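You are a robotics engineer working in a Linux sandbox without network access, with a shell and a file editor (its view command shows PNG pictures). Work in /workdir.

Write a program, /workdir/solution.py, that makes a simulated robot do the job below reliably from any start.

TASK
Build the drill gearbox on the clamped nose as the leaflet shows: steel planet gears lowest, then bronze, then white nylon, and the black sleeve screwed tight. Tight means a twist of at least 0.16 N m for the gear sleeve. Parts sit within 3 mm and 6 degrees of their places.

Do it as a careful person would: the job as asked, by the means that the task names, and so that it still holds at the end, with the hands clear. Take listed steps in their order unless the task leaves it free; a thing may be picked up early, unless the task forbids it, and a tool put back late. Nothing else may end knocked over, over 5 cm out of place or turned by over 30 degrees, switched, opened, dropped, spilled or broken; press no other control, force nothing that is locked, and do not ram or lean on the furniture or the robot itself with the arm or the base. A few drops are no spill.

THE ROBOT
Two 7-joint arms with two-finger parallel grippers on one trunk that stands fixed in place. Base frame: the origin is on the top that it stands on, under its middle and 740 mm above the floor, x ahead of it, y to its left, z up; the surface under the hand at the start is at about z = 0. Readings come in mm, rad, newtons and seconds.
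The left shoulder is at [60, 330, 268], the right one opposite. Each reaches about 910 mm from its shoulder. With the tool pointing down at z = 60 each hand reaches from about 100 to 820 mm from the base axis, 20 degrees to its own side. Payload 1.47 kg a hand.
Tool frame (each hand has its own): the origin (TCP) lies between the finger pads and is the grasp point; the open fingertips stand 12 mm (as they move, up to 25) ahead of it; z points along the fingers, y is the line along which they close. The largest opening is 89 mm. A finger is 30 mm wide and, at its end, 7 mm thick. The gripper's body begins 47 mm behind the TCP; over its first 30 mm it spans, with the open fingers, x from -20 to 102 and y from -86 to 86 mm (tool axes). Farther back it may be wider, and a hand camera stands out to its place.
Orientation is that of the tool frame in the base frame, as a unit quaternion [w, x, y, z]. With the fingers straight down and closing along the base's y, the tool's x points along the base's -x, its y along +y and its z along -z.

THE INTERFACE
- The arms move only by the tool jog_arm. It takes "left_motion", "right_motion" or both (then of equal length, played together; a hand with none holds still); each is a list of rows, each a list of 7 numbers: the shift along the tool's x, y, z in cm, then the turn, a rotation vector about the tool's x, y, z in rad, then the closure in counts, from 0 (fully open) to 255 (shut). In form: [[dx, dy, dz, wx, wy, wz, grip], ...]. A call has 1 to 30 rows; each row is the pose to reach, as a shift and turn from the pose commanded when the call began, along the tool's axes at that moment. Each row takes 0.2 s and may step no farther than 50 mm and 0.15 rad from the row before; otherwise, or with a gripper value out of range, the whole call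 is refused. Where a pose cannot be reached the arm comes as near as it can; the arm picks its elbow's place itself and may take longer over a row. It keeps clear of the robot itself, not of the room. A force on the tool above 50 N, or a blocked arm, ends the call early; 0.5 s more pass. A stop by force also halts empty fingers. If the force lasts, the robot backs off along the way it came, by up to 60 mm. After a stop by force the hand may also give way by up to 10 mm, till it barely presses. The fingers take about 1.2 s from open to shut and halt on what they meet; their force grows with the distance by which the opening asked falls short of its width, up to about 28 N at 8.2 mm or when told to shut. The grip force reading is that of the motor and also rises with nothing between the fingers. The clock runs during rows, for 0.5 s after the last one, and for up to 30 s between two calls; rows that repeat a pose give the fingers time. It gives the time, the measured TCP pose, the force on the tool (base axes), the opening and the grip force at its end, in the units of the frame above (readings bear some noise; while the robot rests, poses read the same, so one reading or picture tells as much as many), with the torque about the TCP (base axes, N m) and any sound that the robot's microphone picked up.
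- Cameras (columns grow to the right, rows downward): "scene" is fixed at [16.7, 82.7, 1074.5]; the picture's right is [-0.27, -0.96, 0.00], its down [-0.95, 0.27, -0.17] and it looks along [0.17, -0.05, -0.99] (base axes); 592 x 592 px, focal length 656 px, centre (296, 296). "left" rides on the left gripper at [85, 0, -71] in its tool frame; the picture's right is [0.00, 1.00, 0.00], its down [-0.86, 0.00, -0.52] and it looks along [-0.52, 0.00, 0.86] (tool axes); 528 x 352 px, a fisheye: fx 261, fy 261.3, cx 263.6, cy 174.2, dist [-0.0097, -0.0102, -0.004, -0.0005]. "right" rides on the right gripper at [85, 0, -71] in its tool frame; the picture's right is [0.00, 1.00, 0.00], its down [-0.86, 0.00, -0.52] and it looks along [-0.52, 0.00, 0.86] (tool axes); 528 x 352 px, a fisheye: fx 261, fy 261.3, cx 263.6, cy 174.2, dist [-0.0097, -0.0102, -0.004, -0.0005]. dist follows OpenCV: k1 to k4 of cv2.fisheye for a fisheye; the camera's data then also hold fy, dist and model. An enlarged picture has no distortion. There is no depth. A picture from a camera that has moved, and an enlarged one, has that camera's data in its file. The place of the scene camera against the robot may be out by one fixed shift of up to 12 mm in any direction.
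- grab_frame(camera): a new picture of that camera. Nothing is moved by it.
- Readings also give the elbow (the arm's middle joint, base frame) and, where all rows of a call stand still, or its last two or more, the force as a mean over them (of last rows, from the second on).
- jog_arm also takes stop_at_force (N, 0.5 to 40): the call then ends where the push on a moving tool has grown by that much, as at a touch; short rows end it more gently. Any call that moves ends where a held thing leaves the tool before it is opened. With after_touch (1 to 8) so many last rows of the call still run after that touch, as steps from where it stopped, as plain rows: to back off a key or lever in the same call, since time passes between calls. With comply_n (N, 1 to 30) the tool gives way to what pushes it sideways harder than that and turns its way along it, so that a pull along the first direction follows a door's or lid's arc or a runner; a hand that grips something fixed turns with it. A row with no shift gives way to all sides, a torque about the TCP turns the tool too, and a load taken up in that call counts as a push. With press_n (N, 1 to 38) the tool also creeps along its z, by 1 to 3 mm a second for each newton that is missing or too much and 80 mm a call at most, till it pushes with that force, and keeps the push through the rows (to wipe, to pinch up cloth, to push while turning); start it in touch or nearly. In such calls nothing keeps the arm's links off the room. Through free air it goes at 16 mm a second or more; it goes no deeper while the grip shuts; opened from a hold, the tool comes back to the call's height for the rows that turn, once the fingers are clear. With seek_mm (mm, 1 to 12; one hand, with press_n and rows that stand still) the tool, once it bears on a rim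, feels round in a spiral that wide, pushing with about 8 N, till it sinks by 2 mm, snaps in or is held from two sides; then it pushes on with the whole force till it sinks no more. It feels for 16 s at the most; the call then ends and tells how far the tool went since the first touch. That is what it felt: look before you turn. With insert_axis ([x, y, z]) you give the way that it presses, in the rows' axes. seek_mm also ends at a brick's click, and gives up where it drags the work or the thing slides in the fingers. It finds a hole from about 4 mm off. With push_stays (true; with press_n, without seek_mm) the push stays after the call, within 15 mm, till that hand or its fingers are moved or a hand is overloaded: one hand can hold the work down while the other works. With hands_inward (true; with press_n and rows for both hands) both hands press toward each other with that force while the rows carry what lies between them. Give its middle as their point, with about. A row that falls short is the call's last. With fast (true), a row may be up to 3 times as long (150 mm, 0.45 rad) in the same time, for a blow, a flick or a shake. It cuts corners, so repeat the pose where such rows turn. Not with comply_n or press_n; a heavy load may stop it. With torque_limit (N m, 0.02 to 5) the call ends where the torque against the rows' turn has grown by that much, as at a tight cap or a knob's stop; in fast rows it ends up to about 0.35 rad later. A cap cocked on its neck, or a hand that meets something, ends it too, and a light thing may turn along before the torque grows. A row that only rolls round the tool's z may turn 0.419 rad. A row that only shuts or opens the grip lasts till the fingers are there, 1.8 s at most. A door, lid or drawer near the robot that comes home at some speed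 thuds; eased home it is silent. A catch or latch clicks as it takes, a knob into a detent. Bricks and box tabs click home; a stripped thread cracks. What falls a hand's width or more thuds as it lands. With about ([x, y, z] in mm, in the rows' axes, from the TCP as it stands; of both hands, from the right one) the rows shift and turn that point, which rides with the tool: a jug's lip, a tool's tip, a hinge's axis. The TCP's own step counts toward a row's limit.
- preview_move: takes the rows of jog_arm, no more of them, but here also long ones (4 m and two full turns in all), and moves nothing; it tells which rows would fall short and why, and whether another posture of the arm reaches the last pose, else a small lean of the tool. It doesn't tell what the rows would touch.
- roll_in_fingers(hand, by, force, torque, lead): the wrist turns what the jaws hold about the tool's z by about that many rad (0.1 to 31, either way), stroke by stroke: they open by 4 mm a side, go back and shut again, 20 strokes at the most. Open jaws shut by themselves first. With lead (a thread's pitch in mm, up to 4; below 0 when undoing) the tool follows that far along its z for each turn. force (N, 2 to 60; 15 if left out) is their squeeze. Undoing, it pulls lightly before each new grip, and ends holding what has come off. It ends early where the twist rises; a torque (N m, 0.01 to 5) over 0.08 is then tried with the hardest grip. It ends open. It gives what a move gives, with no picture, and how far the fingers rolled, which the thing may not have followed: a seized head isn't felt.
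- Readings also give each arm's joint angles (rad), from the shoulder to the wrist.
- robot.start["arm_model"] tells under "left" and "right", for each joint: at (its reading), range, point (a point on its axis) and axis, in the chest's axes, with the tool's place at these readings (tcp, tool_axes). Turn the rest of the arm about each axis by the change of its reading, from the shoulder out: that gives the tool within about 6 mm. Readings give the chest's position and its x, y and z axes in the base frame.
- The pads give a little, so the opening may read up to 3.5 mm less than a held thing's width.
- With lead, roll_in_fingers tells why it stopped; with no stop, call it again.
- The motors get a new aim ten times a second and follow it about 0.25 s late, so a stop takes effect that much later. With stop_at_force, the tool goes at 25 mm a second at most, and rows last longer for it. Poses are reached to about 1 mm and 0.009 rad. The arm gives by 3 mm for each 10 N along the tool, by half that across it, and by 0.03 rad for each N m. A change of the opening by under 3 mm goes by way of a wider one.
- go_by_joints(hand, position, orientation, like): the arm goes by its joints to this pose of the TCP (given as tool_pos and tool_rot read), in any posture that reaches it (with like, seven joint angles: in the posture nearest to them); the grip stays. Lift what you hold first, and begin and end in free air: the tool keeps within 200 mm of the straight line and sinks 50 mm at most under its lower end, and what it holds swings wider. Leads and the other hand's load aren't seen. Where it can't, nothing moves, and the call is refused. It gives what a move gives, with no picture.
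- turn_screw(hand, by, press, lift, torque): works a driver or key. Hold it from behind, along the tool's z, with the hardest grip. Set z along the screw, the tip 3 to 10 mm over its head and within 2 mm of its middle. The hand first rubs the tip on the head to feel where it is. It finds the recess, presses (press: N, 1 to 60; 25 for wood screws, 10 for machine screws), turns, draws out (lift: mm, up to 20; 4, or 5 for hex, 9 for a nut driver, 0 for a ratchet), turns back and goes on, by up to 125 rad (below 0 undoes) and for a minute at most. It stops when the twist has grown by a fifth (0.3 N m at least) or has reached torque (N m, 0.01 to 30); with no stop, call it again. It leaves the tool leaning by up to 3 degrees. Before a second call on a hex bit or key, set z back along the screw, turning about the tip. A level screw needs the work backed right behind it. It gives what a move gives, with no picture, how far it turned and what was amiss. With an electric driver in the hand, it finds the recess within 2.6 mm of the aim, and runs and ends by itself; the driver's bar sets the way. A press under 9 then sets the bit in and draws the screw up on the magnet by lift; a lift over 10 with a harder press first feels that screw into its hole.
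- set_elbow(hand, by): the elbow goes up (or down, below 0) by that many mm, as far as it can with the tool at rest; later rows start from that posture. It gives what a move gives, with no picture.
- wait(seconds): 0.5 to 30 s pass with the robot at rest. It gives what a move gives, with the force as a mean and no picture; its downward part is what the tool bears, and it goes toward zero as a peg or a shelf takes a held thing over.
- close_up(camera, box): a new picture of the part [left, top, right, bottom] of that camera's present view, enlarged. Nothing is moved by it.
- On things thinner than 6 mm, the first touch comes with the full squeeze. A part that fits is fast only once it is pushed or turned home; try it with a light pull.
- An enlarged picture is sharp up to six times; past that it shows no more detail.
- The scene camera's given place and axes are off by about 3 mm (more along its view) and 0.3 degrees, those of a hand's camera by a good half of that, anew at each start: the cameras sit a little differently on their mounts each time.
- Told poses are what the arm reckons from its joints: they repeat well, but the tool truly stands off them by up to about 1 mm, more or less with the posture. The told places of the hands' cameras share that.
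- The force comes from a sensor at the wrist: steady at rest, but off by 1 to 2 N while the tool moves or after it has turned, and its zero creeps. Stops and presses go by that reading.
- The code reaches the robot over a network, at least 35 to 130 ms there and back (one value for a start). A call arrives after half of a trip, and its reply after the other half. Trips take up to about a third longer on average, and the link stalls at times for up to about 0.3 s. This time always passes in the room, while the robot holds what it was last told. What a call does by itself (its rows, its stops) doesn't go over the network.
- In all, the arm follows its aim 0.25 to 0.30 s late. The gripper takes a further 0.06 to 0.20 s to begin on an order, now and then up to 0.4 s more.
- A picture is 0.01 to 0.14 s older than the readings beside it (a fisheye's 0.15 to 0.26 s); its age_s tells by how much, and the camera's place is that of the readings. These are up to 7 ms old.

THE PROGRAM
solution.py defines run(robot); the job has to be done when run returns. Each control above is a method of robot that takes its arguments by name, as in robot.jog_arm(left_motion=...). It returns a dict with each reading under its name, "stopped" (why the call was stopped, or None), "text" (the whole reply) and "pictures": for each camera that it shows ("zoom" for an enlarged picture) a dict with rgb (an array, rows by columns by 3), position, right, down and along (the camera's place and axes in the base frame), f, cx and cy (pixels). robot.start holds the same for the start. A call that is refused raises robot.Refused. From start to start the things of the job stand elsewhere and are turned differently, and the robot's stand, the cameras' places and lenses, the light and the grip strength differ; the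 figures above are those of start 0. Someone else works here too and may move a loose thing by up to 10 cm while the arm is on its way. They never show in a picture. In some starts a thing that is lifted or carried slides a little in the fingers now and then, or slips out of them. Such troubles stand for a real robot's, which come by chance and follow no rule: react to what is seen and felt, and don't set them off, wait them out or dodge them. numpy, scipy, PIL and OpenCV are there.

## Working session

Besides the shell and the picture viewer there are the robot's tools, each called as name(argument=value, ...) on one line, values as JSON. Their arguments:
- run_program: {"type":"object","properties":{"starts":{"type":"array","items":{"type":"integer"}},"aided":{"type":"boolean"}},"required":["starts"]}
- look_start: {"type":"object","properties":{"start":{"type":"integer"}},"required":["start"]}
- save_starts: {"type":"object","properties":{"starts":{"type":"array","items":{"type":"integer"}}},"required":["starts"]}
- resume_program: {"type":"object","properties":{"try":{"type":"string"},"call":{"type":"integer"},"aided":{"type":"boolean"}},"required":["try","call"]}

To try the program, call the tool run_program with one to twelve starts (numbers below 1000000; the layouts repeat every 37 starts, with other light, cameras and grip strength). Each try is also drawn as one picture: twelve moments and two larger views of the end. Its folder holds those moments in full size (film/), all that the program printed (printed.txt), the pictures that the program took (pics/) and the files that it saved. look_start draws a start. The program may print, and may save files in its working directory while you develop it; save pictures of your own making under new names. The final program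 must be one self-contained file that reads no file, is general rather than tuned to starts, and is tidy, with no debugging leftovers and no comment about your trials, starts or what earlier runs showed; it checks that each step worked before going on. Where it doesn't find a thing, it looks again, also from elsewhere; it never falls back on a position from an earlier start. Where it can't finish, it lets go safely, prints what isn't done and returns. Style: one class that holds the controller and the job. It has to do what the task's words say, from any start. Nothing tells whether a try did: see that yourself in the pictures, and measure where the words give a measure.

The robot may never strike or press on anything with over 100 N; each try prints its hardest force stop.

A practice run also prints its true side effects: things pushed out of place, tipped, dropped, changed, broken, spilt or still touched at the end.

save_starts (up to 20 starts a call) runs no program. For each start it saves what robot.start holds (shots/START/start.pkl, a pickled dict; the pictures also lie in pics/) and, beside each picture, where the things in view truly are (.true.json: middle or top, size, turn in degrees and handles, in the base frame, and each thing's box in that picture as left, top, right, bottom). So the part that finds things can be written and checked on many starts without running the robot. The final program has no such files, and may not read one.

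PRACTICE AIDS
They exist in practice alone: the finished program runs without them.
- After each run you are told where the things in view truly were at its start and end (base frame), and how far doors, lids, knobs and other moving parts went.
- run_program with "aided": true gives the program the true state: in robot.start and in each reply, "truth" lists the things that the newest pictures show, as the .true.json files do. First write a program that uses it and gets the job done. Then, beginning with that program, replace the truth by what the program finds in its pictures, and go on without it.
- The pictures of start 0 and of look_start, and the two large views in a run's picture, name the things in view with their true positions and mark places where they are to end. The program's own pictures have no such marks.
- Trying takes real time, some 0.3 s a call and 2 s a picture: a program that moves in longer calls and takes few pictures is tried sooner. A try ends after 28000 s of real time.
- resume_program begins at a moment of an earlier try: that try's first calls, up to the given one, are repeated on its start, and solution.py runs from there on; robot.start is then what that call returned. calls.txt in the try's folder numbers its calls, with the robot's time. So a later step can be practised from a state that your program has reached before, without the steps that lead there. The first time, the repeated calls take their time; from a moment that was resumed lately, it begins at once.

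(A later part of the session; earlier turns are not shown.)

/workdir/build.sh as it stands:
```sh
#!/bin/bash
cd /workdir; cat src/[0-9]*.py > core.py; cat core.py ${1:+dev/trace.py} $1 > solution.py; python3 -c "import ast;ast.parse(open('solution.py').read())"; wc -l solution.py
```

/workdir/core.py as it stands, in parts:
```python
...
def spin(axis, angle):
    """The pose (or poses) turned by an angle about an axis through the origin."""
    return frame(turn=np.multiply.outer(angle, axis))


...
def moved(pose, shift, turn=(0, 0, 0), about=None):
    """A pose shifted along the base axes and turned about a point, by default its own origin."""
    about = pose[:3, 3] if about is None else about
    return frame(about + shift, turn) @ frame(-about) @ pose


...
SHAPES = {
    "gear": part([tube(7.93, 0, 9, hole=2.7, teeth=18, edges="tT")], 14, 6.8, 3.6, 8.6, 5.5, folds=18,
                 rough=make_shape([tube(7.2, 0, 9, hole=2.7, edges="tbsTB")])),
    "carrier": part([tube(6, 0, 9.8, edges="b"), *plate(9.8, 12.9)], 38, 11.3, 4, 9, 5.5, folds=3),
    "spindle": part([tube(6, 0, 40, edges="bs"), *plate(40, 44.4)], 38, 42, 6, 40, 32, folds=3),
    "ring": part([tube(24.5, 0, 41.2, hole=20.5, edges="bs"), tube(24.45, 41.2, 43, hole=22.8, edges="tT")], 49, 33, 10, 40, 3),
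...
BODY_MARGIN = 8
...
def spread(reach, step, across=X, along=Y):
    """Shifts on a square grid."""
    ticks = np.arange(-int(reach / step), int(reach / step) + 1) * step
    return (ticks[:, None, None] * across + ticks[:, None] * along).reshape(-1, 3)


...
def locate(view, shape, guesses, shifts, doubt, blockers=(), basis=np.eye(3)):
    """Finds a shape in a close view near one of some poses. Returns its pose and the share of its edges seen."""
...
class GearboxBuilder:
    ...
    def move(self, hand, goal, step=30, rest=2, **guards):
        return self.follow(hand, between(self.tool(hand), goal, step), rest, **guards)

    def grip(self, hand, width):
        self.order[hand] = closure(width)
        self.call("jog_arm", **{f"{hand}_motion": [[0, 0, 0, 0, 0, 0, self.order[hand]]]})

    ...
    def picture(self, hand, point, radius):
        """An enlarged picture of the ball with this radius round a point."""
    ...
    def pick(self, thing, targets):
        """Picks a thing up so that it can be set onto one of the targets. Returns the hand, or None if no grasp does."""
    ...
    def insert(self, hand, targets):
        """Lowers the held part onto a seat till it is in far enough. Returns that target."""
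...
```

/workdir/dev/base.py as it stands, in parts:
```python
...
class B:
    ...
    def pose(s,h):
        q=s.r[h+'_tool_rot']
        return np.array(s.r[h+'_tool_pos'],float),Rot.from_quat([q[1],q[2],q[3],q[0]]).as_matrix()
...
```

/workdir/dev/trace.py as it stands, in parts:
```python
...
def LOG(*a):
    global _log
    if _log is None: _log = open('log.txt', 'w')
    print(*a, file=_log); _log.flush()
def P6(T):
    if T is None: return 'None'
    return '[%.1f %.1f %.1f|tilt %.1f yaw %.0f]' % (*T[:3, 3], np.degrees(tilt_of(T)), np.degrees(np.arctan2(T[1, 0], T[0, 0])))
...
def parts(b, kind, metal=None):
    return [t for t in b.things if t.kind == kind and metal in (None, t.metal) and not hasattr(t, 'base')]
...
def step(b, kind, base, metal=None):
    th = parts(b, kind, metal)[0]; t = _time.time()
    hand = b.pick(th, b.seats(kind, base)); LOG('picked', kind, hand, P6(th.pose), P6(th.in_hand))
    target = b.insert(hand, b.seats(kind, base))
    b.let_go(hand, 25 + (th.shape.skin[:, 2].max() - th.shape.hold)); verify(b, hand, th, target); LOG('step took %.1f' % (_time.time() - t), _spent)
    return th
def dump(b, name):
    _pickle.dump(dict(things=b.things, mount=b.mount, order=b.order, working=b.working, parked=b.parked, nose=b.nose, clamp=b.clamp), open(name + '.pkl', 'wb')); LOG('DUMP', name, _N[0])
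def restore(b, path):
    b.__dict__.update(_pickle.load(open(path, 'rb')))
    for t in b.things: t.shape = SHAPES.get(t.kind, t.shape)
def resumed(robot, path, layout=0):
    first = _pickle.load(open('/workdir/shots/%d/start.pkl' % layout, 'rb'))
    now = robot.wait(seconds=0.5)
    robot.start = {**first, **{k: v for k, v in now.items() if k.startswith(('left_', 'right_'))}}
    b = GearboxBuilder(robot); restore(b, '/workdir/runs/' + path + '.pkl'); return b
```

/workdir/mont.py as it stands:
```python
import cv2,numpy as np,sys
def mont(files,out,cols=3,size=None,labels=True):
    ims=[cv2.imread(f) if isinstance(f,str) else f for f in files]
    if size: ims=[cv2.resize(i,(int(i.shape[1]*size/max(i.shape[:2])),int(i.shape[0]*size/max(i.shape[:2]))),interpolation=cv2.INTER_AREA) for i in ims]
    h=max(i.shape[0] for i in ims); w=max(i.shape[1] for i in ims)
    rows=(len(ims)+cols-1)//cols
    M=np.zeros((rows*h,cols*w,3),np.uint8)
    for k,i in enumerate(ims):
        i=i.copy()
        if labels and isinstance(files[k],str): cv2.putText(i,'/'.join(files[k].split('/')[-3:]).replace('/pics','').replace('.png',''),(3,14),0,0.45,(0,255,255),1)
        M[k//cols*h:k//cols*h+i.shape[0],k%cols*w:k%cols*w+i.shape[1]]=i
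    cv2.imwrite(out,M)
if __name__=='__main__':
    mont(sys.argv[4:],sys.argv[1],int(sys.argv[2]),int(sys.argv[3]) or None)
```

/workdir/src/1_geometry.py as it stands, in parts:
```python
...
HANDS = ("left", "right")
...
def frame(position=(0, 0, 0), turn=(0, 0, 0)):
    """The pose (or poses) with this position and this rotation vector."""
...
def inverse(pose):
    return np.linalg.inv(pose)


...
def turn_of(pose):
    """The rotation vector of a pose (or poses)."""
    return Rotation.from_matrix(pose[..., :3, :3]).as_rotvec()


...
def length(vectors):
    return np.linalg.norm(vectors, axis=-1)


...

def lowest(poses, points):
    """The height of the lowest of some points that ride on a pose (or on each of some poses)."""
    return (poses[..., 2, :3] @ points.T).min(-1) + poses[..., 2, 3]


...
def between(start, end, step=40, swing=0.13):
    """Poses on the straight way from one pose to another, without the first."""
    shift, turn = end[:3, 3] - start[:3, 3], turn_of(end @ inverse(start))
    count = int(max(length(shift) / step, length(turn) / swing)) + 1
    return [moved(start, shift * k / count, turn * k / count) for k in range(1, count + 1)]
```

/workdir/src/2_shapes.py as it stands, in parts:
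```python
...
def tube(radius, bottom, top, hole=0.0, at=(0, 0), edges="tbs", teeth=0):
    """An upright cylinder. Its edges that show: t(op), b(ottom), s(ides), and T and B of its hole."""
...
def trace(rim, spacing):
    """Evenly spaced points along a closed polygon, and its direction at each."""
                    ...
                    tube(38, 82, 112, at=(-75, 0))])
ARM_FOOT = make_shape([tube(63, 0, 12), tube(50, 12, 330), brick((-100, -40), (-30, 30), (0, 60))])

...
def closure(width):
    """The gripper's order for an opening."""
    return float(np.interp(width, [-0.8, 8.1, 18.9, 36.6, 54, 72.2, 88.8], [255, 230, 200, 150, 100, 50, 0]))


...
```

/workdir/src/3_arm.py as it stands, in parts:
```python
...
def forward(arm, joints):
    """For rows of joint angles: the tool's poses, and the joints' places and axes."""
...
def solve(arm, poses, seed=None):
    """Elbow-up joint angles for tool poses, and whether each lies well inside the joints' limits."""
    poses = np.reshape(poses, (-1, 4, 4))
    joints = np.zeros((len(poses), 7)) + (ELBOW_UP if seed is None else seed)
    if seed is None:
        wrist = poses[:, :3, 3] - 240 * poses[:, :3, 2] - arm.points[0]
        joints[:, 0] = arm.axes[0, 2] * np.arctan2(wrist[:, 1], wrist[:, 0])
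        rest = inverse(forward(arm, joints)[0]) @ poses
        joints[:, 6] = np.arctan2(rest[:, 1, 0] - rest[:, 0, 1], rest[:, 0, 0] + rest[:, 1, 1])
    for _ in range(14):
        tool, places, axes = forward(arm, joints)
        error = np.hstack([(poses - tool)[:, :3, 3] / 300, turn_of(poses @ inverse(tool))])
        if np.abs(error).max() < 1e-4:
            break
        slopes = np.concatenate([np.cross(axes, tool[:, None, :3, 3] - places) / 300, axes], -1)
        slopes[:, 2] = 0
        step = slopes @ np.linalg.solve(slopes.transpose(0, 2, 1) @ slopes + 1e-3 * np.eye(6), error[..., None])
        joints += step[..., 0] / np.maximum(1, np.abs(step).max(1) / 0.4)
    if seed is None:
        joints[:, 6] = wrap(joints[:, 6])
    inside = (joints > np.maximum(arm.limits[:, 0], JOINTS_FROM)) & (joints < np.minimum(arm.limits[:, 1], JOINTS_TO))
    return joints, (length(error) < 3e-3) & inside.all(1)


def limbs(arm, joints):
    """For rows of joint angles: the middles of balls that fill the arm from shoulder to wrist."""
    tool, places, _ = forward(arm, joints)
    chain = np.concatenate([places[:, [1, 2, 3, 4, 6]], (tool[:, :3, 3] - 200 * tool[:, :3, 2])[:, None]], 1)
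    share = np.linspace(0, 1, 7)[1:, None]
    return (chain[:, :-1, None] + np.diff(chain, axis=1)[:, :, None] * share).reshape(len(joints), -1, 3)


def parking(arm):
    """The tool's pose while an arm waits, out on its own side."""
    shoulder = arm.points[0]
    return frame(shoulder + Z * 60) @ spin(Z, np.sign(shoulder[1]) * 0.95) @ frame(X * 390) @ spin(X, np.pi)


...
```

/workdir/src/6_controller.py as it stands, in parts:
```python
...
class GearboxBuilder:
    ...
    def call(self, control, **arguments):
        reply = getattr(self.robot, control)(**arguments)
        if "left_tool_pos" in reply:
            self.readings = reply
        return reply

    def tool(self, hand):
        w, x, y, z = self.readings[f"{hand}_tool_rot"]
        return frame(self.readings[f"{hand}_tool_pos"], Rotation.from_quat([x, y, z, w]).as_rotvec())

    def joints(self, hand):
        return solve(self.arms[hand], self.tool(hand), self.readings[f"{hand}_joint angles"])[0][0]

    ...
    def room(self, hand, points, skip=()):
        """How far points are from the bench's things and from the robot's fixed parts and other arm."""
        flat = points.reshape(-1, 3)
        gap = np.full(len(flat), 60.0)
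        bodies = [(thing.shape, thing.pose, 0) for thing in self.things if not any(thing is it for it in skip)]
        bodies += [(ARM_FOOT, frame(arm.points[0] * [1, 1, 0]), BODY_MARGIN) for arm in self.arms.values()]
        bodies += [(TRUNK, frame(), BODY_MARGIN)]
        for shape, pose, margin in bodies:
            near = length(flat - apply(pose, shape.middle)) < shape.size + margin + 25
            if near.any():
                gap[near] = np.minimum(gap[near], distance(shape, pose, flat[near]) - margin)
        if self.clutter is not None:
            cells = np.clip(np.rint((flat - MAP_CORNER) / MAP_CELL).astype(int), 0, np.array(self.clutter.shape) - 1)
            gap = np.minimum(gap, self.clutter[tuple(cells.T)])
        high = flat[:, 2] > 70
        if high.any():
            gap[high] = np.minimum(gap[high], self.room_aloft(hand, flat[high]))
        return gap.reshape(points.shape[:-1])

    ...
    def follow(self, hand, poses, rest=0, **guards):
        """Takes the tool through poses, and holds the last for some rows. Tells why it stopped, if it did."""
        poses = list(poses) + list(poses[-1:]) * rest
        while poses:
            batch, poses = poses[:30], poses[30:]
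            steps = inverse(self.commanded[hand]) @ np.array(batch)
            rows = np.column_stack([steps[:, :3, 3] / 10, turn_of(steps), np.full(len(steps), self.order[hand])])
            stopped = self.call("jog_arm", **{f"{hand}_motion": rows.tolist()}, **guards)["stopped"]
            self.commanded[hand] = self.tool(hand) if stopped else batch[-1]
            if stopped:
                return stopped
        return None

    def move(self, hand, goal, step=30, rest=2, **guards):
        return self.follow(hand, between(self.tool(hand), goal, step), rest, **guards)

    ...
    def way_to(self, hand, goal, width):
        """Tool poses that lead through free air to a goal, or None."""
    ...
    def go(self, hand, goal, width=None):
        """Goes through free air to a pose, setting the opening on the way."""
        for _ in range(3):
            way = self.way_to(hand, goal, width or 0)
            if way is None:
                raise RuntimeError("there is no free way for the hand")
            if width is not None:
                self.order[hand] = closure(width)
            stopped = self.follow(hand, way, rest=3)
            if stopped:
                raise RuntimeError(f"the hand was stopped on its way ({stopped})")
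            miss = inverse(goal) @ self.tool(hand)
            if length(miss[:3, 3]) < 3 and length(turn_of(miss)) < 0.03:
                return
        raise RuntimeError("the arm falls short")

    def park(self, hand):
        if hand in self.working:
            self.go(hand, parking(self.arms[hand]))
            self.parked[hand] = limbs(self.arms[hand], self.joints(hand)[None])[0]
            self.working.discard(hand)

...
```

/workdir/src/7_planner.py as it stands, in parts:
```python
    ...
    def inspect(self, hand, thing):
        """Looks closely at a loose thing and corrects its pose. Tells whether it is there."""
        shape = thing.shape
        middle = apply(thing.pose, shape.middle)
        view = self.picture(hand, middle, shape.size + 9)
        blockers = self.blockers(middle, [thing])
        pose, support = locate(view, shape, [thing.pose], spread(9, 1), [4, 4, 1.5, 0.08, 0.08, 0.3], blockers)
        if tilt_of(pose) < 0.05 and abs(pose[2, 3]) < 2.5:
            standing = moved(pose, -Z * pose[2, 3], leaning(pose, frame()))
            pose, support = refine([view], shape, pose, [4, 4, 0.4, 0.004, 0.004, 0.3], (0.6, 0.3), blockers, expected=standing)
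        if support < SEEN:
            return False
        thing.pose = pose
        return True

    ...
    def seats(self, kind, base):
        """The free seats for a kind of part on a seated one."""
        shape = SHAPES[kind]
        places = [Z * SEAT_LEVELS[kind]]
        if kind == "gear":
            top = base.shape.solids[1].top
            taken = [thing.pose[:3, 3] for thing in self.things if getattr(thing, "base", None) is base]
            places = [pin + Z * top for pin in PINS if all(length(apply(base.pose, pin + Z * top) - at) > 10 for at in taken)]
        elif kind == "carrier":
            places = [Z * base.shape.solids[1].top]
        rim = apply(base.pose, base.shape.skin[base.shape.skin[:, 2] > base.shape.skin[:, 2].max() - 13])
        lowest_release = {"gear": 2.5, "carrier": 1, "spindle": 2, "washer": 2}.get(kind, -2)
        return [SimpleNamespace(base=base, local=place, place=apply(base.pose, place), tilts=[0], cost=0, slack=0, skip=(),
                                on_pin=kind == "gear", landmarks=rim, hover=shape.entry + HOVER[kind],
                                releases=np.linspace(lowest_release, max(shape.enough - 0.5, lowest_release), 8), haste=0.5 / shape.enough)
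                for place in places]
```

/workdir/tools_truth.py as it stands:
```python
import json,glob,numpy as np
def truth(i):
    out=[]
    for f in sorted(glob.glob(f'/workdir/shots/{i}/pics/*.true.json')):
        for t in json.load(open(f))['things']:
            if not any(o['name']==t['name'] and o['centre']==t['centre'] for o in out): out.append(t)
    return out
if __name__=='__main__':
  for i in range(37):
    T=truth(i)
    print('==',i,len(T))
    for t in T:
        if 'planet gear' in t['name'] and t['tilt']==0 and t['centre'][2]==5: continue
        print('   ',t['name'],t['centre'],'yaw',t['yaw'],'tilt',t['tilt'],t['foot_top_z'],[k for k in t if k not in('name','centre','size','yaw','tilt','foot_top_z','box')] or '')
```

```bash
cd /workdir
python3 - <<'EOF'
p='src/6_controller.py'; s=open(p).read()
s=s.replace('''        bodies += [(ARM_FOOT, frame(arm.points[0] * [1, 1, 0]), BODY_MARGIN) for arm in self.arms.values()]
''','''        bodies += [(ARM_FOOT, frame(arm.points[0] * [1, 1, 0]), BODY_MARGIN + 6 * (side == hand)) for side, arm in self.arms.items()]
''')
s=s.replace('''            stopped = self.call("jog_arm", **{f"{hand}_motion": rows.tolist()}, **guards)["stopped"]
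            self.commanded[hand] = self.tool(hand) if stopped else batch[-1]
''','''            reply = self.call("jog_arm", **{f"{hand}_motion": rows.tolist()}, **guards)
            short = "out of reach" in reply["text"] and not alike(self.tool(hand), batch[-1], 2, 0.02)
            stopped = reply["stopped"] or ("out of reach" if short else None)
            self.commanded[hand] = self.tool(hand) if stopped else batch[-1]
''')
i=s.index('        for _ in range(3):\n            way = self.way_to'); j=s.index('    def park(')
s=s[:i]+'''        for _ in range(3):
            way = self.way_to(hand, goal, width or 0)
            if way is None:
                raise RuntimeError("there is no free way for the hand")
            if width is not None:
                self.order[hand] = closure(width)
            stopped = self.follow(hand, way, rest=3)
            if stopped:
                raise RuntimeError(f"the hand was stopped on its way ({stopped})")
            if alike(self.tool(hand), goal, 2.5, 0.03):
                return
            self.commanded[hand] = self.tool(hand)
        raise RuntimeError("the arm falls short")

'''+s[j:]
s=s.replace("between(self.tool(hand), goal, step)","between(self.commanded[hand], goal, step)")
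open(p,'w').write(s)
p='src/1_geometry.py'; s=open(p).read()
s=s.replace('''def lowest(''','''def alike(pose, other, shift, turn):
    """Whether two poses differ by less than a shift and a turn."""
    change = inverse(pose) @ other
    return length(change[:3, 3]) < shift and length(turn_of(change)) < turn


def lowest(''')
open(p,'w').write(s)
p='src/2_shapes.py'; s=open(p).read()
s=s.replace("tube(63, 0, 12), tube(50, 12, 330),","tube(68, 0, 130), tube(78, 130, 330),")
open(p,'w').write(s)
p='src/3_arm.py'; s=open(p).read()
s=s.replace('''    tool, places, _ = forward(arm, joints)
    chain = np.concatenate([places[:, [1, 2, 3, 4, 6]], (tool[:, :3, 3] - 200 * tool[:, :3, 2])[:, None]], 1)
''','''    tool, places, axes = forward(arm, joints)
    shoulder = places[:, [1]] + axes[:, [1]] * np.array([[-70], [70]])
    chain = np.concatenate([shoulder, places[:, [1, 2, 3, 4, 6]], (tool[:, :3, 3] - 200 * tool[:, :3, 2])[:, None]], 1)
''')
s=s.replace("share = np.linspace(0, 1, 7)[1:, None]","share = np.linspace(0, 1, 6)[:, None]")
open(p,'w').write(s)
p='src/6_controller.py'; s=open(p).read()
s=s.replace("limbs(self.arms[hand], self.joints(hand)[None])[0]","limbs(self.arms[hand], np.array([self.readings[f\"{hand}_joint angles\"]]))[0]")
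open(p,'w').write(s)
p='dev/trace.py'; s=open(p).read()
s=s.replace("restore(b, '/workdir/runs/' + path + '.pkl'); return b","restore(b, '/workdir/runs/' + path + '.pkl')\n    for h in HANDS:\n        if h not in b.working: b.parked[h] = limbs(b.arms[h], np.array([now[h + '_joint angles']]))[0]\n        else: b.parked[h] = limbs(b.arms[h], solve(b.arms[h], parking(b.arms[h]))[0])[0]\n    return b")
open(p,'w').write(s)
EOF
cat > dev/e11.py <<'EOF'
def run(robot):
    b=resumed(robot,'019_start0/s4')
    base=[t for t in b.things if t.kind=='carrier' and hasattr(t,'base')][0]
    base=step(b,'carrier',base); dump(b,'s5')
    for k in range(3): step(b,'gear',base,'nylon')
    dump(b,'s6')
    ring=step(b,'ring',b.nose); dump(b,'s7')
EOF
./build.sh dev/e11.py; tail -12 runs/019_start0/calls.txt
```

```text
1098 solution.py
164 321.5 s jog_arm
165 321.5 s close_up
166 322.9 s jog_arm
167 325.1 s jog_arm
168 326.6 s jog_arm
169 328.4 s jog_arm
170 328.4 s close_up
171 335.2 s jog_arm
172 344.0 s jog_arm
173 345.2 s jog_arm
174 346.8 s jog_arm
175 348.3 s jog_arm
```

resume_program(try="019_start0", call=170, aided=true)

```text
start 0: the program ran to its end; ended at 482 s after 73 calls; force stops 0; side effects: none; picture: runs/022_start0/film.png
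truly, at the start (base frame, mm): output spindle middle [169.0, 143.0, 27.0], turned -38.0 degrees; steel planet gear middle [290.0, 186.0, 5.0], turned 80.0 degrees; steel planet gear middle [284.0, 111.0, 5.0], turned 76.0 degrees; steel planet gear middle [324.0, 166.0, 5.0], turned -68.0 degrees; planet carrier middle [179.0, -118.0, 11.0], turned 151.0 degrees; bronze planet gear middle [253.0, 144.0, 5.0], turned 51.0 degrees; bronze planet gear middle [214.0, 80.0, 5.0], turned 100.0 degrees; bronze planet gear middle [111.0, 160.0, 5.0], turned -148.0 degrees; planet carrier middle [111.0, -200.0, 11.0], turned 17.0 degrees; nylon planet gear middle [354.0, 219.0, 5.0], turned -40.0 degrees; nylon planet gear middle [257.0, 280.0, 5.0], turned 151.0 degrees; nylon planet gear middle [183.0, 145.0, 5.0], turned -143.0 degrees; ring gear middle [133.0, 57.0, 22.0], turned 5.0 degrees; thrust washer middle [276.0, -169.0, 27.0], turned 87.0 degrees; drill motor middle [387.0, -67.0, 38.0], turned -49.0 degrees; gear sleeve middle [43.0, 201.0, 29.0], turned 110.0 degrees
truly, at the end (base frame, mm): output spindle middle [220.0, -20.0, 49.0], turned -65.0 degrees; steel planet gear middle [226.0, -32.0, 71.0], turned -178.0 degrees; planet carrier middle [220.0, -19.0, 78.0], turned 165.0 degrees; bronze planet gear middle [229.0, -10.0, 84.0], turned -27.0 degrees; bronze planet gear middle [223.0, -32.0, 84.0], turned -129.0 degrees; planet carrier middle [220.0, -20.0, 91.0], turned 1.0 degrees; nylon planet gear middle [214.0, -31.0, 97.0], turned -42.0 degrees; nylon planet gear middle [214.0, -9.0, 97.0], turned 40.0 degrees; nylon planet gear middle [234.0, -20.0, 97.0], turned 79.0 degrees; ring gear middle [221.0, -19.0, 84.0], turned -15.0 degrees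; thrust washer middle [276.0, -169.0, 27.0], turned 87.0 degrees; drill motor middle [387.0, -67.0, 38.0], turned -49.0 degrees; gear sleeve middle [43.0, 201.0, 29.0], turned 110.0 degrees; wooden parts board middle [275.0, -209.0, 28.0], turned -93.0 degrees; gearbox leaflet middle [553.0, -32.0, 133.0], turned -91.0 degrees; scrap tray middle [245.0, -395.0, 14.0], turned -90.0 degrees
```

```bash
cd /workdir && d=$(ls -d runs/* | tail -1); grep -vE "^  #" $d/log.txt | cut -c1-200; grep -E "stopped|reach" $d/log.txt | cut -c1-250; tail -12 $d/log.txt | cut -c1-200
```

```text
picked carrier left [111.4 -200.4 0.3|tilt 0.2 yaw 17] [2.4 -0.0 30.7|tilt 165.1 yaw 45]
held carrier [2.9 0.3 30.3|tilt 165.1 yaw 45] 0.80
sight carrier [219.9 -19.1 67.1|tilt 0.0 yaw 44] 0.65
insert carrier release 1.0 height 1.30 [2.9 0.3 30.3|tilt 165.1 yaw 45]
VERIFY carrier [220.0 -18.6 81.0|tilt 0.7 yaw 1] seat [219.9 -19.1 79.5|tilt 0.0 yaw 0] 0.74 [('planet c', [219.0, -19.0, 91.0], 0), ('thumb nu', [200.0, -596.0, 139.0], 0)]
step took 26.3 {'jog_arm': 17.95449423789978, 'close_up': 2.1063082218170166}
DUMP s5 16
picked gear left [353.8 218.8 0.2|tilt 0.0 yaw -33] [-0.2 0.0 28.6|tilt 179.9 yaw 93]
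held gear [-0.4 0.5 28.5|tilt 179.6 yaw 94] 0.70
sight carrier [219.4 -19.5 79.6|tilt 0.2 yaw 1] 0.65
insert gear release 2.5 height 2.16 [-0.4 0.5 28.5|tilt 179.6 yaw 94]
VERIFY gear [214.0 -30.4 93.6|tilt 0.2 yaw 6] seat [213.0 -30.9 92.0|tilt 0.0 yaw 0] 0.95 [('nylon pl', [214.0, -30.0, 97.0], 0), ('thumb nu', [200.0, -596.0, 139.0], 0)]
step took 16.1 {'jog_arm': 30.07245707511902, 'close_up': 4.035097122192383}
picked gear right [256.5 281.4 0.4|tilt 0.0 yaw 158] [6.1 0.0 29.0|tilt 179.8 yaw -113]
held gear [3.6 -0.3 29.0|tilt 179.1 yaw -114] 0.81
sight carrier [219.8 -16.6 79.6|tilt 0.2 yaw 3] 0.61
insert gear release 2.5 height 2.58 [3.6 -0.3 29.0|tilt 179.1 yaw -114]
VERIFY gear [212.1 -5.9 93.2|tilt 0.0 yaw 8] seat [212.6 -5.7 92.0|tilt 0.0 yaw 0] 0.95 [('nylon pl', [213.0, -7.0, 97.0], 0), ('gearbox ', [553.0, -32.0, 133.0], 0)]
step took 32.6 {'jog_arm': 50.91334080696106, 'close_up': 6.197819232940674}
picked gear right [182.7 146.7 0.3|tilt 0.0 yaw -136] [9.1 0.0 29.0|tilt 180.0 yaw 91]
held gear [10.8 1.3 28.9|tilt 179.4 yaw 92] 0.70
sight carrier [219.0 -17.1 79.7|tilt 0.4 yaw 119] 0.59
insert gear release 2.5 height 2.31 [10.8 1.3 28.9|tilt 179.4 yaw 92]
VERIFY gear [230.9 -17.1 93.1|tilt 0.2 yaw 6] seat [232.1 -17.3 92.0|tilt 0.0 yaw 0] 0.97 [('nylon pl', [232.0, -18.0, 97.0], 0), ('gearbox ', [553.0, -32.0, 133.0], 0)]
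step took 25.7 {'jog_arm': 67.27862167358398, 'close_up': 8.271516799926758}
DUMP s6 59
picked ring right [131.0 58.1 1.3|tilt 0.1 yaw 5] [0.4 0.1 46.3|tilt 179.8 yaw 176]
held ring [0.4 1.3 46.7|tilt 180.0 yaw 173] 0.86
sight nose [219.5 -18.7 -0.1|tilt 0.2 yaw 0] 0.80
insert ring release -2.0 height 1.12 [0.4 1.3 46.7|tilt 180.0 yaw 173]
VERIFY ring [219.5 -17.9 63.2|tilt 0.2 yaw -1] seat [219.5 -18.7 61.9|tilt 0.0 yaw 0] 0.87 [('ring gea', [221.0, -19.0, 84.0], 0), ('gearbox ', [553.0, -32.0, 133.0], 0)]
step took 31.7 {'jog_arm': 95.85260605812073, 'close_up': 10.441828727722168}
DUMP s7 72
picked ring right [131.0 58.1 1.3|tilt 0.1 yaw 5] [0.4 0.1 46.3|tilt 179.8 yaw 176]
  #66 jog_ r n11 2.4s [219.4 -18.9 160.5|tilt 0.3 yaw 161] F [-0.4, 0.1, -1.7] Tz 0.01 w 48.8 27.1 q3 0.18 
held ring [0.4 1.3 46.7|tilt 180.0 yaw 173] 0.86
sight nose [219.5 -18.7 -0.1|tilt 0.2 yaw 0] 0.80
  #68 jog_ r n2 0.9s [219.2 -20.2 151.1|tilt 0.3 yaw 161] F [-0.2, -0.1, -1.9] Tz 0.01 w 48.8 27.1 q3 0.18 
  #69 jog_ r n16 11.9s [219.4 -18.8 109.7|tilt 0.3 yaw 161] F [-1.1, -1.6, 5.0] Tz -0.01 w 48.8 27.6 q3 0.19 
insert ring release -2.0 height 1.12 [0.4 1.3 46.7|tilt 180.0 yaw 173]
  #70 jog_ r n1 7.0s [219.4 -18.8 109.7|tilt 0.3 yaw 161] F [-0.1, -0.2, -0.2] Tz 0.0 w 55.1 0.0 q3 0.19 
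  #71 jog_ r n7 0.8s [219.4 -18.2 145.1|tilt 0.3 yaw 161] F [-0.1, 0.1, 0.0] Tz 0.0 w 55.1 0.1 q3 0.18 
VERIFY ring [219.5 -17.9 63.2|tilt 0.2 yaw -1] seat [219.5 -18.7 61.9|tilt 0.0 yaw 0] 0.87 [('ring gea', [221.0, -19.0, 84.0], 0), ('gearbox ', [553.0, -32.0, 133.0], 0)]
step took 31.7 {'jog_arm': 95.85260605812073, 'close_up': 10.441828727722168}
DUMP s7 72
```

```bash
cd /workdir && python3 - <<'EOF'
p='src/7_planner.py'; s=open(p).read()
s=s.replace("base.shape.solids[1].top","base.shape.solids[2].top")
s=s.replace("[4, 4, 0.4, 0.004, 0.004, 0.3], (0.6, 0.3)","[4, 4, 0.1, 0.004, 0.004, 0.3], (0.6, 0.3)")
open(p,'w').write(s)
from tools_truth import truth
for t in truth(8): print(t['name'],t['size'],t['foot_top_z'])
EOF
cat > dev/e11.py <<'EOF'
def run(robot):
    b=resumed(robot,'022_start0/s7')
    ring=[t for t in b.things if t.kind=='ring'][0]
    step(b,'washer',ring); dump(b,'s8')
    step(b,'motor',ring); dump(b,'s9')
EOF
./build.sh dev/e11.py; tail -2 runs/022_start0/calls.txt
```

```text
output spindle [38.0, 38.0, 53.0] [0.0, 53.0]
steel planet gear [14.0, 13.0, 9.0] [0.0, 9.0]
steel planet gear [14.0, 13.0, 9.0] [0.0, 9.0]
steel planet gear [14.0, 13.0, 9.0] [0.0, 9.0]
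planet carrier [38.0, 38.0, 21.0] [0.0, 21.0]
bronze planet gear [14.0, 13.0, 9.0] [0.0, 9.0]
bronze planet gear [14.0, 13.0, 9.0] [0.0, 9.0]
bronze planet gear [14.0, 13.0, 9.0] [0.0, 9.0]
planet carrier [38.0, 38.0, 21.0] [0.0, 21.0]
nylon planet gear [14.0, 13.0, 9.0] [0.0, 9.0]
nylon planet gear [14.0, 13.0, 9.0] [0.0, 9.0]
nylon planet gear [14.0, 13.0, 9.0] [0.0, 9.0]
ring gear [49.0, 48.0, 43.0] [0.0, 43.0]
thrust washer [44.0, 44.0, 2.0] [26.0, 28.0]
drill motor [49.0, 49.0, 76.0] [0.0, 76.0]
gear sleeve [57.0, 56.0, 58.0] [0.0, 58.0]
1096 solution.py
242 482.1 s jog_arm
243 482.1 s close_up
```

resume_program(try="022_start0", call=243, aided=true)

```text
start 0: the program ran to its end; ended at 524 s after 27 calls; force stops 0; side effects: none; picture: runs/023_start0/film.png
truly, at the start (base frame, mm): output spindle middle [169.0, 143.0, 27.0], turned -38.0 degrees; steel planet gear middle [290.0, 186.0, 5.0], turned 80.0 degrees; steel planet gear middle [284.0, 111.0, 5.0], turned 76.0 degrees; steel planet gear middle [324.0, 166.0, 5.0], turned -68.0 degrees; planet carrier middle [179.0, -118.0, 11.0], turned 151.0 degrees; bronze planet gear middle [253.0, 144.0, 5.0], turned 51.0 degrees; bronze planet gear middle [214.0, 80.0, 5.0], turned 100.0 degrees; bronze planet gear middle [111.0, 160.0, 5.0], turned -148.0 degrees; planet carrier middle [111.0, -200.0, 11.0], turned 17.0 degrees; nylon planet gear middle [354.0, 219.0, 5.0], turned -40.0 degrees; nylon planet gear middle [257.0, 280.0, 5.0], turned 151.0 degrees; nylon planet gear middle [183.0, 145.0, 5.0], turned -143.0 degrees; ring gear middle [133.0, 57.0, 22.0], turned 5.0 degrees; thrust washer middle [276.0, -169.0, 27.0], turned 87.0 degrees; drill motor middle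 [387.0, -67.0, 38.0], turned -49.0 degrees; gear sleeve middle [43.0, 201.0, 29.0], turned 110.0 degrees
truly, at the end (base frame, mm): nylon planet gear middle [214.0, -31.0, 97.0], turned -42.0 degrees; nylon planet gear middle [213.0, -8.0, 97.0], turned 39.0 degrees; ring gear middle [221.0, -19.0, 84.0], turned -15.0 degrees; thrust washer middle [220.0, -19.0, 104.0], turned 121.0 degrees; drill motor middle [219.0, -19.0, 132.0], turned -29.0 degrees; gear sleeve middle [43.0, 201.0, 29.0], turned 110.0 degrees; wooden parts board middle [275.0, -209.0, 28.0], turned -93.0 degrees; gearbox leaflet middle [553.0, -32.0, 133.0], turned -91.0 degrees; link plate middle [145.0, 710.0, 7.0], turned -86.0 degrees; battery shell middle [150.0, 875.0, 27.0], turned -90.0 degrees; scrap tray middle [245.0, -395.0, 14.0], turned -90.0 degrees
```

```bash
cd /workdir && d=$(ls -d runs/* | tail -1); cut -c1-220 $d/log.txt
```

```text
  #1 jog_ r n10 1.7s [275.7 -168.7 80.5|tilt 0.3 yaw 135] F [-0.1, 0.1, -0.3] Tz 0.01 w 53.3 0.0 q3 -0.01 
  #3 jog_ r n2 1.1s [275.4 -168.8 57.1|tilt 0.1 yaw 135] F [-0.4, -0.2, 0.2] Tz 0.01 w 53.3 0.0 q3 -0.02 
  #4 jog_ r n3 0.5s [275.6 -168.0 47.3|tilt 0.1 yaw 135] F [0.1, -0.2, -0.2] Tz 0.0 w 53.3 0.1 q3 -0.02 
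  #5 jog_ r n1 1.1s [275.6 -168.1 47.3|tilt 0.1 yaw 135] F [-0.1, 0.1, -0.1] Tz 0.0 w 42.5 26.6 q3 -0.02 
  #6 jog_ r n5 1.3s [275.2 -168.0 91.2|tilt 0.1 yaw 135] F [-0.1, 0.3, -0.7] Tz 0.0 w 42.5 26.7 q3 -0.01 
picked washer right [275.7 -168.0 26.3|tilt 0.1 yaw 87] [-0.0 -0.0 21.0|tilt 180.0 yaw 48]
  #7 jog_ r n10 2.4s [219.1 -18.0 151.0|tilt 0.3 yaw 167] F [-0.2, 0.2, 0.1] Tz -0.01 w 42.5 26.6 q3 0.15 
held washer [-1.1 1.1 21.2|tilt 179.8 yaw 48] 0.73
sight ring [219.9 -17.9 62.0|tilt 0.2 yaw 1] 0.60
  #9 jog_ r n4 2.6s [218.7 -18.4 129.0|tilt 0.3 yaw 167] F [0.3, 0.2, 0.6] Tz -0.01 w 42.5 26.6 q3 0.16 
  #10 jog_ r n2 3.8s [218.7 -18.4 129.9|tilt 0.3 yaw 167] F [-0.3, 0.0, -0.3] Tz -0.01 w 42.5 26.7 q3 0.16 
insert washer release 5.857142857142858 height 5.56 [-1.1 1.1 21.2|tilt 179.8 yaw 48]
  #11 jog_ r n1 1.4s [218.8 -18.3 129.8|tilt 0.3 yaw 167] F [-0.1, -0.2, -0.1] Tz -0.01 w 50.3 0.2 q3 0.15 
  #12 jog_ r n6 0.8s [218.2 -18.5 155.5|tilt 0.3 yaw 167] F [-0.3, -0.4, -0.3] Tz 0.0 w 50.3 0.1 q3 0.15 
VERIFY washer [217.4 -17.2 107.5|tilt 0.3 yaw 0] seat [219.9 -17.9 103.1|tilt 0.0 yaw 0] 0.72 [('thrust w', [220.0, -19.0, 104.0], 0), ('gearbox ', [553.0, -32.0, 133.0], 0)]
step took 23.0 {'jog_arm': 16.83879017829895, 'close_up': 1.9292864799499512}
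DUMP s8 13
  #14 jog_ r n8 1.1s [387.2 -67.4 129.8|tilt 0.2 yaw 150] F [-0.1, -0.1, -0.1] Tz 0.01 w 47.4 0.2 q3 -0.04 
  #16 jog_ r n2 0.6s [386.3 -66.2 105.7|tilt 0.0 yaw 150] F [0.0, -0.2, 0.2] Tz 0.01 w 47.4 0.1 q3 -0.04 
  #17 jog_ r n10 1.1s [386.7 -66.3 63.3|tilt 0.0 yaw 150] F [0.2, -0.2, -0.2] Tz 0.0 w 47.4 0.1 q3 -0.04 
  #18 jog_ r n1 0.7s [386.7 -66.2 63.4|tilt 0.1 yaw 150] F [0.0, -0.1, -0.1] Tz 0.0 w 36.6 27.7 q3 -0.04 
  #19 jog_ r n7 1.2s [386.6 -65.6 140.7|tilt 0.0 yaw 150] F [-0.1, 0.1, -3.0] Tz 0.0 w 36.6 28.1 q3 -0.02 
picked motor right [386.6 -66.1 -0.0|tilt 0.2 yaw -50] [0.1 -0.3 63.4|tilt 179.7 yaw -161]
  #20 jog_ r n9 1.3s [220.2 -18.5 192.8|tilt 0.6 yaw 169] F [0.3, 0.2, -2.4] Tz -0.01 w 36.6 28.1 q3 0.17 
held motor [-1.1 0.7 63.0|tilt 179.2 yaw -160] 0.79
sight ring [220.0 -18.0 61.9|tilt 0.0 yaw 0] 0.96
  #22 jog_ r n4 0.9s [218.3 -19.3 169.8|tilt 0.9 yaw 169] F [-0.2, -0.1, -2.7] Tz -0.03 w 36.6 28.1 q3 0.18 
  #23 jog_ r n11 3.8s [218.5 -19.3 157.4|tilt 0.9 yaw 169] F [-0.1, -0.3, 2.3] Tz 0.0 w 36.6 27.7 q3 0.18 
insert motor release -2.0 height -0.52 [-1.1 0.7 63.0|tilt 179.2 yaw -160]
  #24 jog_ r n1 2.4s [218.4 -19.2 157.3|tilt 0.9 yaw 169] F [-0.1, 0.4, -0.1] Tz 0.0 w 44.0 0.1 q3 0.18 
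  #25 jog_ r n8 0.9s [218.1 -19.3 208.2|tilt 0.9 yaw 169] F [-0.1, 0.1, -0.2] Tz 0.0 w 44.0 0.1 q3 0.17 
VERIFY motor [219.1 -17.9 94.3|tilt 0.1 yaw -0] seat [220.0 -18.0 94.9|tilt 0.0 yaw 0] 0.83 [('drill mo', [219.0, -19.0, 132.0], 0), ('gearbox ', [553.0, -32.0, 133.0], 0)]
step took 16.8 {'jog_arm': 30.789210081100464, 'close_up': 3.9157800674438477}
DUMP s9 26
```

```bash
cd /workdir && cat > dev/e11.py <<'EOF'
def run(robot):
    b=resumed(robot,'023_start0/s9')
    ring=[t for t in b.things if t.kind=='ring'][0]; motor=[t for t in b.things if t.kind=='motor'][0]
    th=parts(b,'sleeve')[0]
    def seats():
        s=b.seats('sleeve',motor); s[0].releases=np.array([2.]); s[0].skip=[motor]; return s
    hand=b.pick(th,seats()); LOG(P6(th.pose),P6(th.in_hand))
    b.insert(hand,seats()); dump(b,'s10')
    b.picture(hand,b.nose.pose[:3,3]+Z*80,50)
    for k in range(3):
        r=b.call('roll_in_fingers',hand=hand,by=6.3,force=15,torque=0.25,lead=1.5); LOG(r['text'][-400:])
        b.picture(hand,b.nose.pose[:3,3]+Z*80,50)
EOF
./build.sh dev/e11.py; tail -2 runs/023_start0/calls.txt
```

```text
1103 solution.py
269 524.0 s jog_arm
270 524.1 s close_up
```

resume_program(try="023_start0", call=270, aided=true)

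```text
start 0: the program ran to its end; ended at 603 s after 21 calls; force stops 0; side effects: none; picture: runs/024_start0/film.png
truly, at the start (base frame, mm): output spindle middle [169.0, 143.0, 27.0], turned -38.0 degrees; steel planet gear middle [290.0, 186.0, 5.0], turned 80.0 degrees; steel planet gear middle [284.0, 111.0, 5.0], turned 76.0 degrees; steel planet gear middle [324.0, 166.0, 5.0], turned -68.0 degrees; planet carrier middle [179.0, -118.0, 11.0], turned 151.0 degrees; bronze planet gear middle [253.0, 144.0, 5.0], turned 51.0 degrees; bronze planet gear middle [214.0, 80.0, 5.0], turned 100.0 degrees; bronze planet gear middle [111.0, 160.0, 5.0], turned -148.0 degrees; planet carrier middle [111.0, -200.0, 11.0], turned 17.0 degrees; nylon planet gear middle [354.0, 219.0, 5.0], turned -40.0 degrees; nylon planet gear middle [257.0, 280.0, 5.0], turned 151.0 degrees; nylon planet gear middle [183.0, 145.0, 5.0], turned -143.0 degrees; ring gear middle [133.0, 57.0, 22.0], turned 5.0 degrees; thrust washer middle [276.0, -169.0, 27.0], turned 87.0 degrees; drill motor middle [387.0, -67.0, 38.0], turned -49.0 degrees; gear sleeve middle [43.0, 201.0, 29.0], turned 110.0 degrees
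truly, at the end (base frame, mm): thrust washer middle [220.0, -20.0, 104.0], turned 121.0 degrees; drill motor middle [220.0, -19.0, 132.0], turned -29.0 degrees; gear sleeve middle [220.0, -20.0, 88.0], turned 103.0 degrees; thumb nut middle [200.0, -596.0, 139.0], turned -90.0 degrees; wooden parts board middle [275.0, -209.0, 28.0], turned -93.0 degrees; end bracket middle [200.0, -560.0, 129.0], turned -90.0 degrees; thumb nut middle [200.0, -524.0, 139.0], turned -90.0 degrees; new armature middle [210.0, -715.0, 70.0], turned 90.0 degrees; burnt armature middle [200.0, -560.0, 75.0], turned 90.0 degrees; gearbox leaflet middle [553.0, -32.0, 133.0], turned -91.0 degrees; wooden armature block middle [210.0, -715.0, 14.0], turned -90.0 degrees; motor leaflet middle [579.0, -560.0, 133.0], turned -90.0 degrees; scrap tray middle [245.0, -395.0, 14.0], turned -90.0 degrees
```

```bash
cd /workdir && d=$(ls -d runs/* | tail -1); cut -c1-420 $d/log.txt | grep -vE '^(left_|right_|chest)'
```

```text
  #1 jog_ r n30 4.3s [351.1 -585.5 315.2|tilt 0.6 yaw -30] F [-0.3, -0.4, 0.1] Tz 0.05 w 44.0 0.0 q3 -0.40 
  #2 jog_ r n7 1.1s [285.8 -647.0 327.4|tilt 0.3 yaw -55] F [0.0, -0.2, 0.2] Tz 0.05 w 44.0 0.0 q3 -0.47 
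  #3 jog_ l n26 3.0s [52.8 167.9 113.5|tilt 29.9 yaw -75] F [-0.2, -0.3, -0.5] Tz -0.04 w 65.5 0.1 q3 0.51 
  #5 jog_ l n2 0.7s [48.6 179.0 93.5|tilt 29.5 yaw -75] F [0.0, -0.1, -0.5] Tz -0.02 w 65.5 0.1 q3 0.54 
  #6 jog_ l n7 0.9s [46.1 192.3 69.7|tilt 29.6 yaw -75] F [0.0, 0.0, 0.1] Tz 0.0 w 65.5 0.0 q3 0.56 
  #7 jog_ l n1 1.1s [46.1 192.3 69.8|tilt 29.6 yaw -75] F [-0.1, -0.1, 0.3] Tz 0.0 w 57.0 27.1 q3 0.56 
  #8 jog_ l n6 1.4s [52.1 167.7 124.4|tilt 29.5 yaw -75] F [0.0, -0.1, -0.4] Tz 0.0 w 57.0 27.1 q3 0.50 
[43.1 199.9 0.2|tilt 0.6 yaw 109] [27.3 0.2 64.5|tilt 149.8 yaw 176]
  #9 jog_ l n15 4.3s [223.6 -25.5 252.7|tilt 30.4 yaw -63] F [0.0, 0.0, -0.5] Tz 0.0 w 57.0 27.2 q3 0.40 
held sleeve [26.7 0.8 63.8|tilt 149.8 yaw 174] 0.78
sight motor [219.4 -18.8 94.9|tilt 0.1 yaw 3] 0.39
  #11 jog_ l n3 1.0s [224.5 -25.5 242.6|tilt 30.4 yaw -63] F [-0.3, -0.2, -0.2] Tz -0.02 w 57.0 27.5 q3 0.40 
  #12 jog_ l n30 7.6s [224.3 -25.8 153.0|tilt 30.4 yaw -63] F [0.5, -0.4, -0.7] Tz 0.01 w 57.0 27.1 q3 0.40 
  #13 jog_ l n11 5.3s [223.9 -27.2 128.5|tilt 30.4 yaw -63] F [-2.3, -0.7, 9.7] Tz 0.01 w 56.2 26.9 q3 0.39 
insert sleeve release 2.0 height 6.05 [26.7 0.8 63.8|tilt 149.8 yaw 174]
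DUMP s10 13
  #15 roll l n0 9.1s [223.3 -26.0 127.1|tilt 29.6 yaw -72] F [-0.1, 0.0, 0.1] Tz -0.01 w 70.7 0.1 q3 0.41 ['fingers rolled: 0.035', 'strokes: 2', 'stopped: the twist at the wrist rose to the torque asked for']
5, 0.03]
fingers rolled: 0.035
strokes: 2
stopped: the twist at the wrist rose to the torque asked for
  #17 roll l n0 7.9s [223.1 -26.3 126.7|tilt 30.1 yaw -74] F [-0.1, 0.4, -0.1] Tz 0.0 w 70.7 0.0 q3 0.42 ['fingers rolled: 0.017', 'strokes: 2', 'stopped: the twist at the wrist rose to the torque asked for']
3, 0.12]
fingers rolled: 0.017
strokes: 2
stopped: the twist at the wrist rose to the torque asked for
  #19 roll l n0 8.7s [222.7 -26.5 126.5|tilt 30.1 yaw -76] F [-0.2, 0.3, 0.1] Tz -0.02 w 70.7 0.2 q3 0.43 ['fingers rolled: 0.035', 'strokes: 2', 'stopped: the twist at the wrist rose to the torque asked for']
27, 0.38]
fingers rolled: 0.035
strokes: 2
stopped: the twist at the wrist rose to the torque asked for
```

```bash
cd /workdir && cat > dev/e11.py <<'EOF'
def run(robot):
    b=resumed(robot,'024_start0/s10'); hand='left'
    th=SimpleNamespace(kind='sleeve',shape=SHAPES['sleeve'],in_hand=frame((26.7,.8,63.8))@spin(Y,np.radians(0))); 
    b.grip(hand,66); b.move(hand,b.tool(hand)@frame(-Z*25)); b.move(hand,moved(b.tool(hand),Z*60),rest=3)
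    c=np.array([220.1,-19.6,0])
    v=b.picture(hand,c+Z*100,55)
    p,s=locate(v,th.shape,[frame(c+Z*60)],spread(4,1,X,Z),[2,2,3,.03,.03,.3],[(t.shape,t.pose) for t in b.things if t.kind=='motor']); LOG(P6(p),s)
    top=frame(c+Z*190)@spin(Z,-1.1)@spin(X,np.pi)
    b.move(hand,top,rest=3); b.grip(hand,67)
    v=b.picture(hand,c+Z*100,55)
    p,s=locate(v,th.shape,[frame(c+Z*60)],spread(4,1,X,Z),[2,2,3,.03,.03,.3],[(t.shape,t.pose) for t in b.things if t.kind=='motor']); LOG(P6(p),s)
    b.move(hand,moved(top,Z*(132-190)),step=5,stop_at_force=6)
    for k in range(3):
        r=b.call('roll_in_fingers',hand=hand,by=6.3,force=15,torque=0.25,lead=1.5)
        v=b.picture(hand,c+Z*90,50)
        p,s=locate(v,th.shape,[frame(c+Z*58)],spread(4,1,X,Z),[1,1,3,.03,.03,.3],[(t.shape,t.pose) for t in b.things if t.kind=='motor']); LOG(P6(p),s,[t for t in b.truth if 'sleeve' in t['name']])
EOF
./build.sh dev/e11.py; grep -n roll runs/024_start0/calls.txt | head -1
```

```text
1107 solution.py
286:286 578.9 s roll_in_fingers
```

resume_program(try="024_start0", call=284, aided=true)

```text
start 0: the program ran to its end; ended at 674 s after 15 calls; force stops 0; side effects: none; picture: runs/025_start0/film.png
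truly, at the start (base frame, mm): output spindle middle [169.0, 143.0, 27.0], turned -38.0 degrees; steel planet gear middle [290.0, 186.0, 5.0], turned 80.0 degrees; steel planet gear middle [284.0, 111.0, 5.0], turned 76.0 degrees; steel planet gear middle [324.0, 166.0, 5.0], turned -68.0 degrees; planet carrier middle [179.0, -118.0, 11.0], turned 151.0 degrees; bronze planet gear middle [253.0, 144.0, 5.0], turned 51.0 degrees; bronze planet gear middle [214.0, 80.0, 5.0], turned 100.0 degrees; bronze planet gear middle [111.0, 160.0, 5.0], turned -148.0 degrees; planet carrier middle [111.0, -200.0, 11.0], turned 17.0 degrees; nylon planet gear middle [354.0, 219.0, 5.0], turned -40.0 degrees; nylon planet gear middle [257.0, 280.0, 5.0], turned 151.0 degrees; nylon planet gear middle [183.0, 145.0, 5.0], turned -143.0 degrees; ring gear middle [133.0, 57.0, 22.0], turned 5.0 degrees; thrust washer middle [276.0, -169.0, 27.0], turned 87.0 degrees; drill motor middle [387.0, -67.0, 38.0], turned -49.0 degrees; gear sleeve middle [43.0, 201.0, 29.0], turned 110.0 degrees
truly, at the end (base frame, mm): drill motor middle [220.0, -20.0, 132.0], turned -25.0 degrees; gear sleeve middle [220.0, -20.0, 83.0], turned 127.0 degrees; thumb nut middle [200.0, -596.0, 139.0], turned -90.0 degrees; wooden parts board middle [275.0, -209.0, 28.0], turned -93.0 degrees; end bracket middle [200.0, -560.0, 129.0], turned -90.0 degrees; thumb nut middle [200.0, -524.0, 139.0], turned -90.0 degrees; new armature middle [210.0, -715.0, 70.0], turned 90.0 degrees; burnt armature middle [200.0, -560.0, 75.0], turned 90.0 degrees; gearbox leaflet middle [553.0, -32.0, 133.0], turned -91.0 degrees; wooden armature block middle [210.0, -715.0, 14.0], turned -90.0 degrees; motor leaflet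 middle [579.0, -560.0, 133.0], turned -90.0 degrees; scrap tray middle [245.0, -395.0, 14.0], turned -90.0 degrees
```

```bash
cd /workdir && d=$(ls -d runs/* | tail -1); cut -c1-420 $d/log.txt | grep -vE '^(left_|right_|chest)'; python3 mont.py /tmp/a.png 3 500 $(ls $d/pics/*zoom*.png | tail -5) runs/023_start0/pics/$(ls runs/023_start0/pics | grep zoom.png | tail -4 | head -1)
```

```text
  #1 jog_ l n1 1.6s [223.8 -27.3 128.3|tilt 30.4 yaw -63] F [-0.1, 0.2, 0.0] Tz 0.0 w 65.9 0.1 q3 0.39 
  #2 jog_ l n3 0.5s [229.6 -36.9 145.5|tilt 30.4 yaw -63] F [-0.1, 0.3, 0.1] Tz 0.0 w 65.9 0.1 q3 0.39 
  #3 jog_ l n5 0.7s [230.0 -34.8 201.3|tilt 30.4 yaw -63] F [-0.2, 0.2, -0.1] Tz -0.01 w 65.9 0.2 q3 0.41 
[220.2 -20.7 59.3|tilt 0.3 yaw -2] 0.9228519797463992
  #5 jog_ l n8 1.0s [220.1 -18.1 185.6|tilt 0.2 yaw -63] F [0.2, 0.1, 0.2] Tz 0.01 w 65.9 0.1 q3 0.39 
  #6 jog_ l n1 0.4s [220.1 -18.2 185.5|tilt 0.2 yaw -63] F [0.3, 0.1, 0.1] Tz 0.0 w 65.9 0.0 q3 0.39 
[220.5 -20.8 59.6|tilt 0.6 yaw 2] 0.8637445186241377
  #8 jog_ l n14 1.6s [220.3 -17.7 127.4|tilt 0.1 yaw -63] F [-0.1, -0.1, 0.3] Tz 0.0 w 65.9 0.1 q3 0.41 
  #9 roll l n0 20.3s [220.1 -19.6 126.4|tilt 0.5 yaw -65] F [-0.1, 0.0, 0.0] Tz 0.0 w 70.7 0.1 q3 0.47 ['fingers rolled: 6.301', 'strokes: 4']
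[220.5 -21.5 58.0|tilt 1.1 yaw -4] 0.8069174215974022 [{'name': 'gear sleeve', 'centre': [220.0, -20.0, 86.0], 'size': [57.0, 56.0, 58.0], 'yaw': 118.0, 'tilt': 0, 'foot_top_z': [57.0, 115.0]}]
  #11 roll l n0 19.4s [220.5 -20.0 125.1|tilt 0.6 yaw -65] F [0.2, 0.4, 0.1] Tz 0.0 w 70.7 0.1 q3 0.49 ['fingers rolled: 6.301', 'strokes: 4']
[220.3 -21.0 56.7|tilt 0.8 yaw -1] 0.8616892658949303 [{'name': 'gear sleeve', 'centre': [220.0, -20.0, 85.0], 'size': [57.0, 56.0, 58.0], 'yaw': 117.0, 'tilt': 0, 'foot_top_z': [56.0, 114.0]}]
  #13 roll l n0 27.8s [220.3 -20.0 123.9|tilt 1.1 yaw -56] F [0.3, 0.1, 0.4] Tz 0.0 w 70.7 0.0 q3 0.51 ['fingers rolled: 5.794', 'strokes: 5', 'stopped: the twist at the wrist rose to the torque asked for']
[220.0 -20.7 55.3|tilt 0.5 yaw 2] 0.875841731784281 [{'name': 'gear sleeve', 'centre': [220.0, -20.0, 83.0], 'size': [57.0, 56.0, 58.0], 'yaw': 127.0, 'tilt': 0, 'foot_top_z': [54.0, 112.0]}]
```

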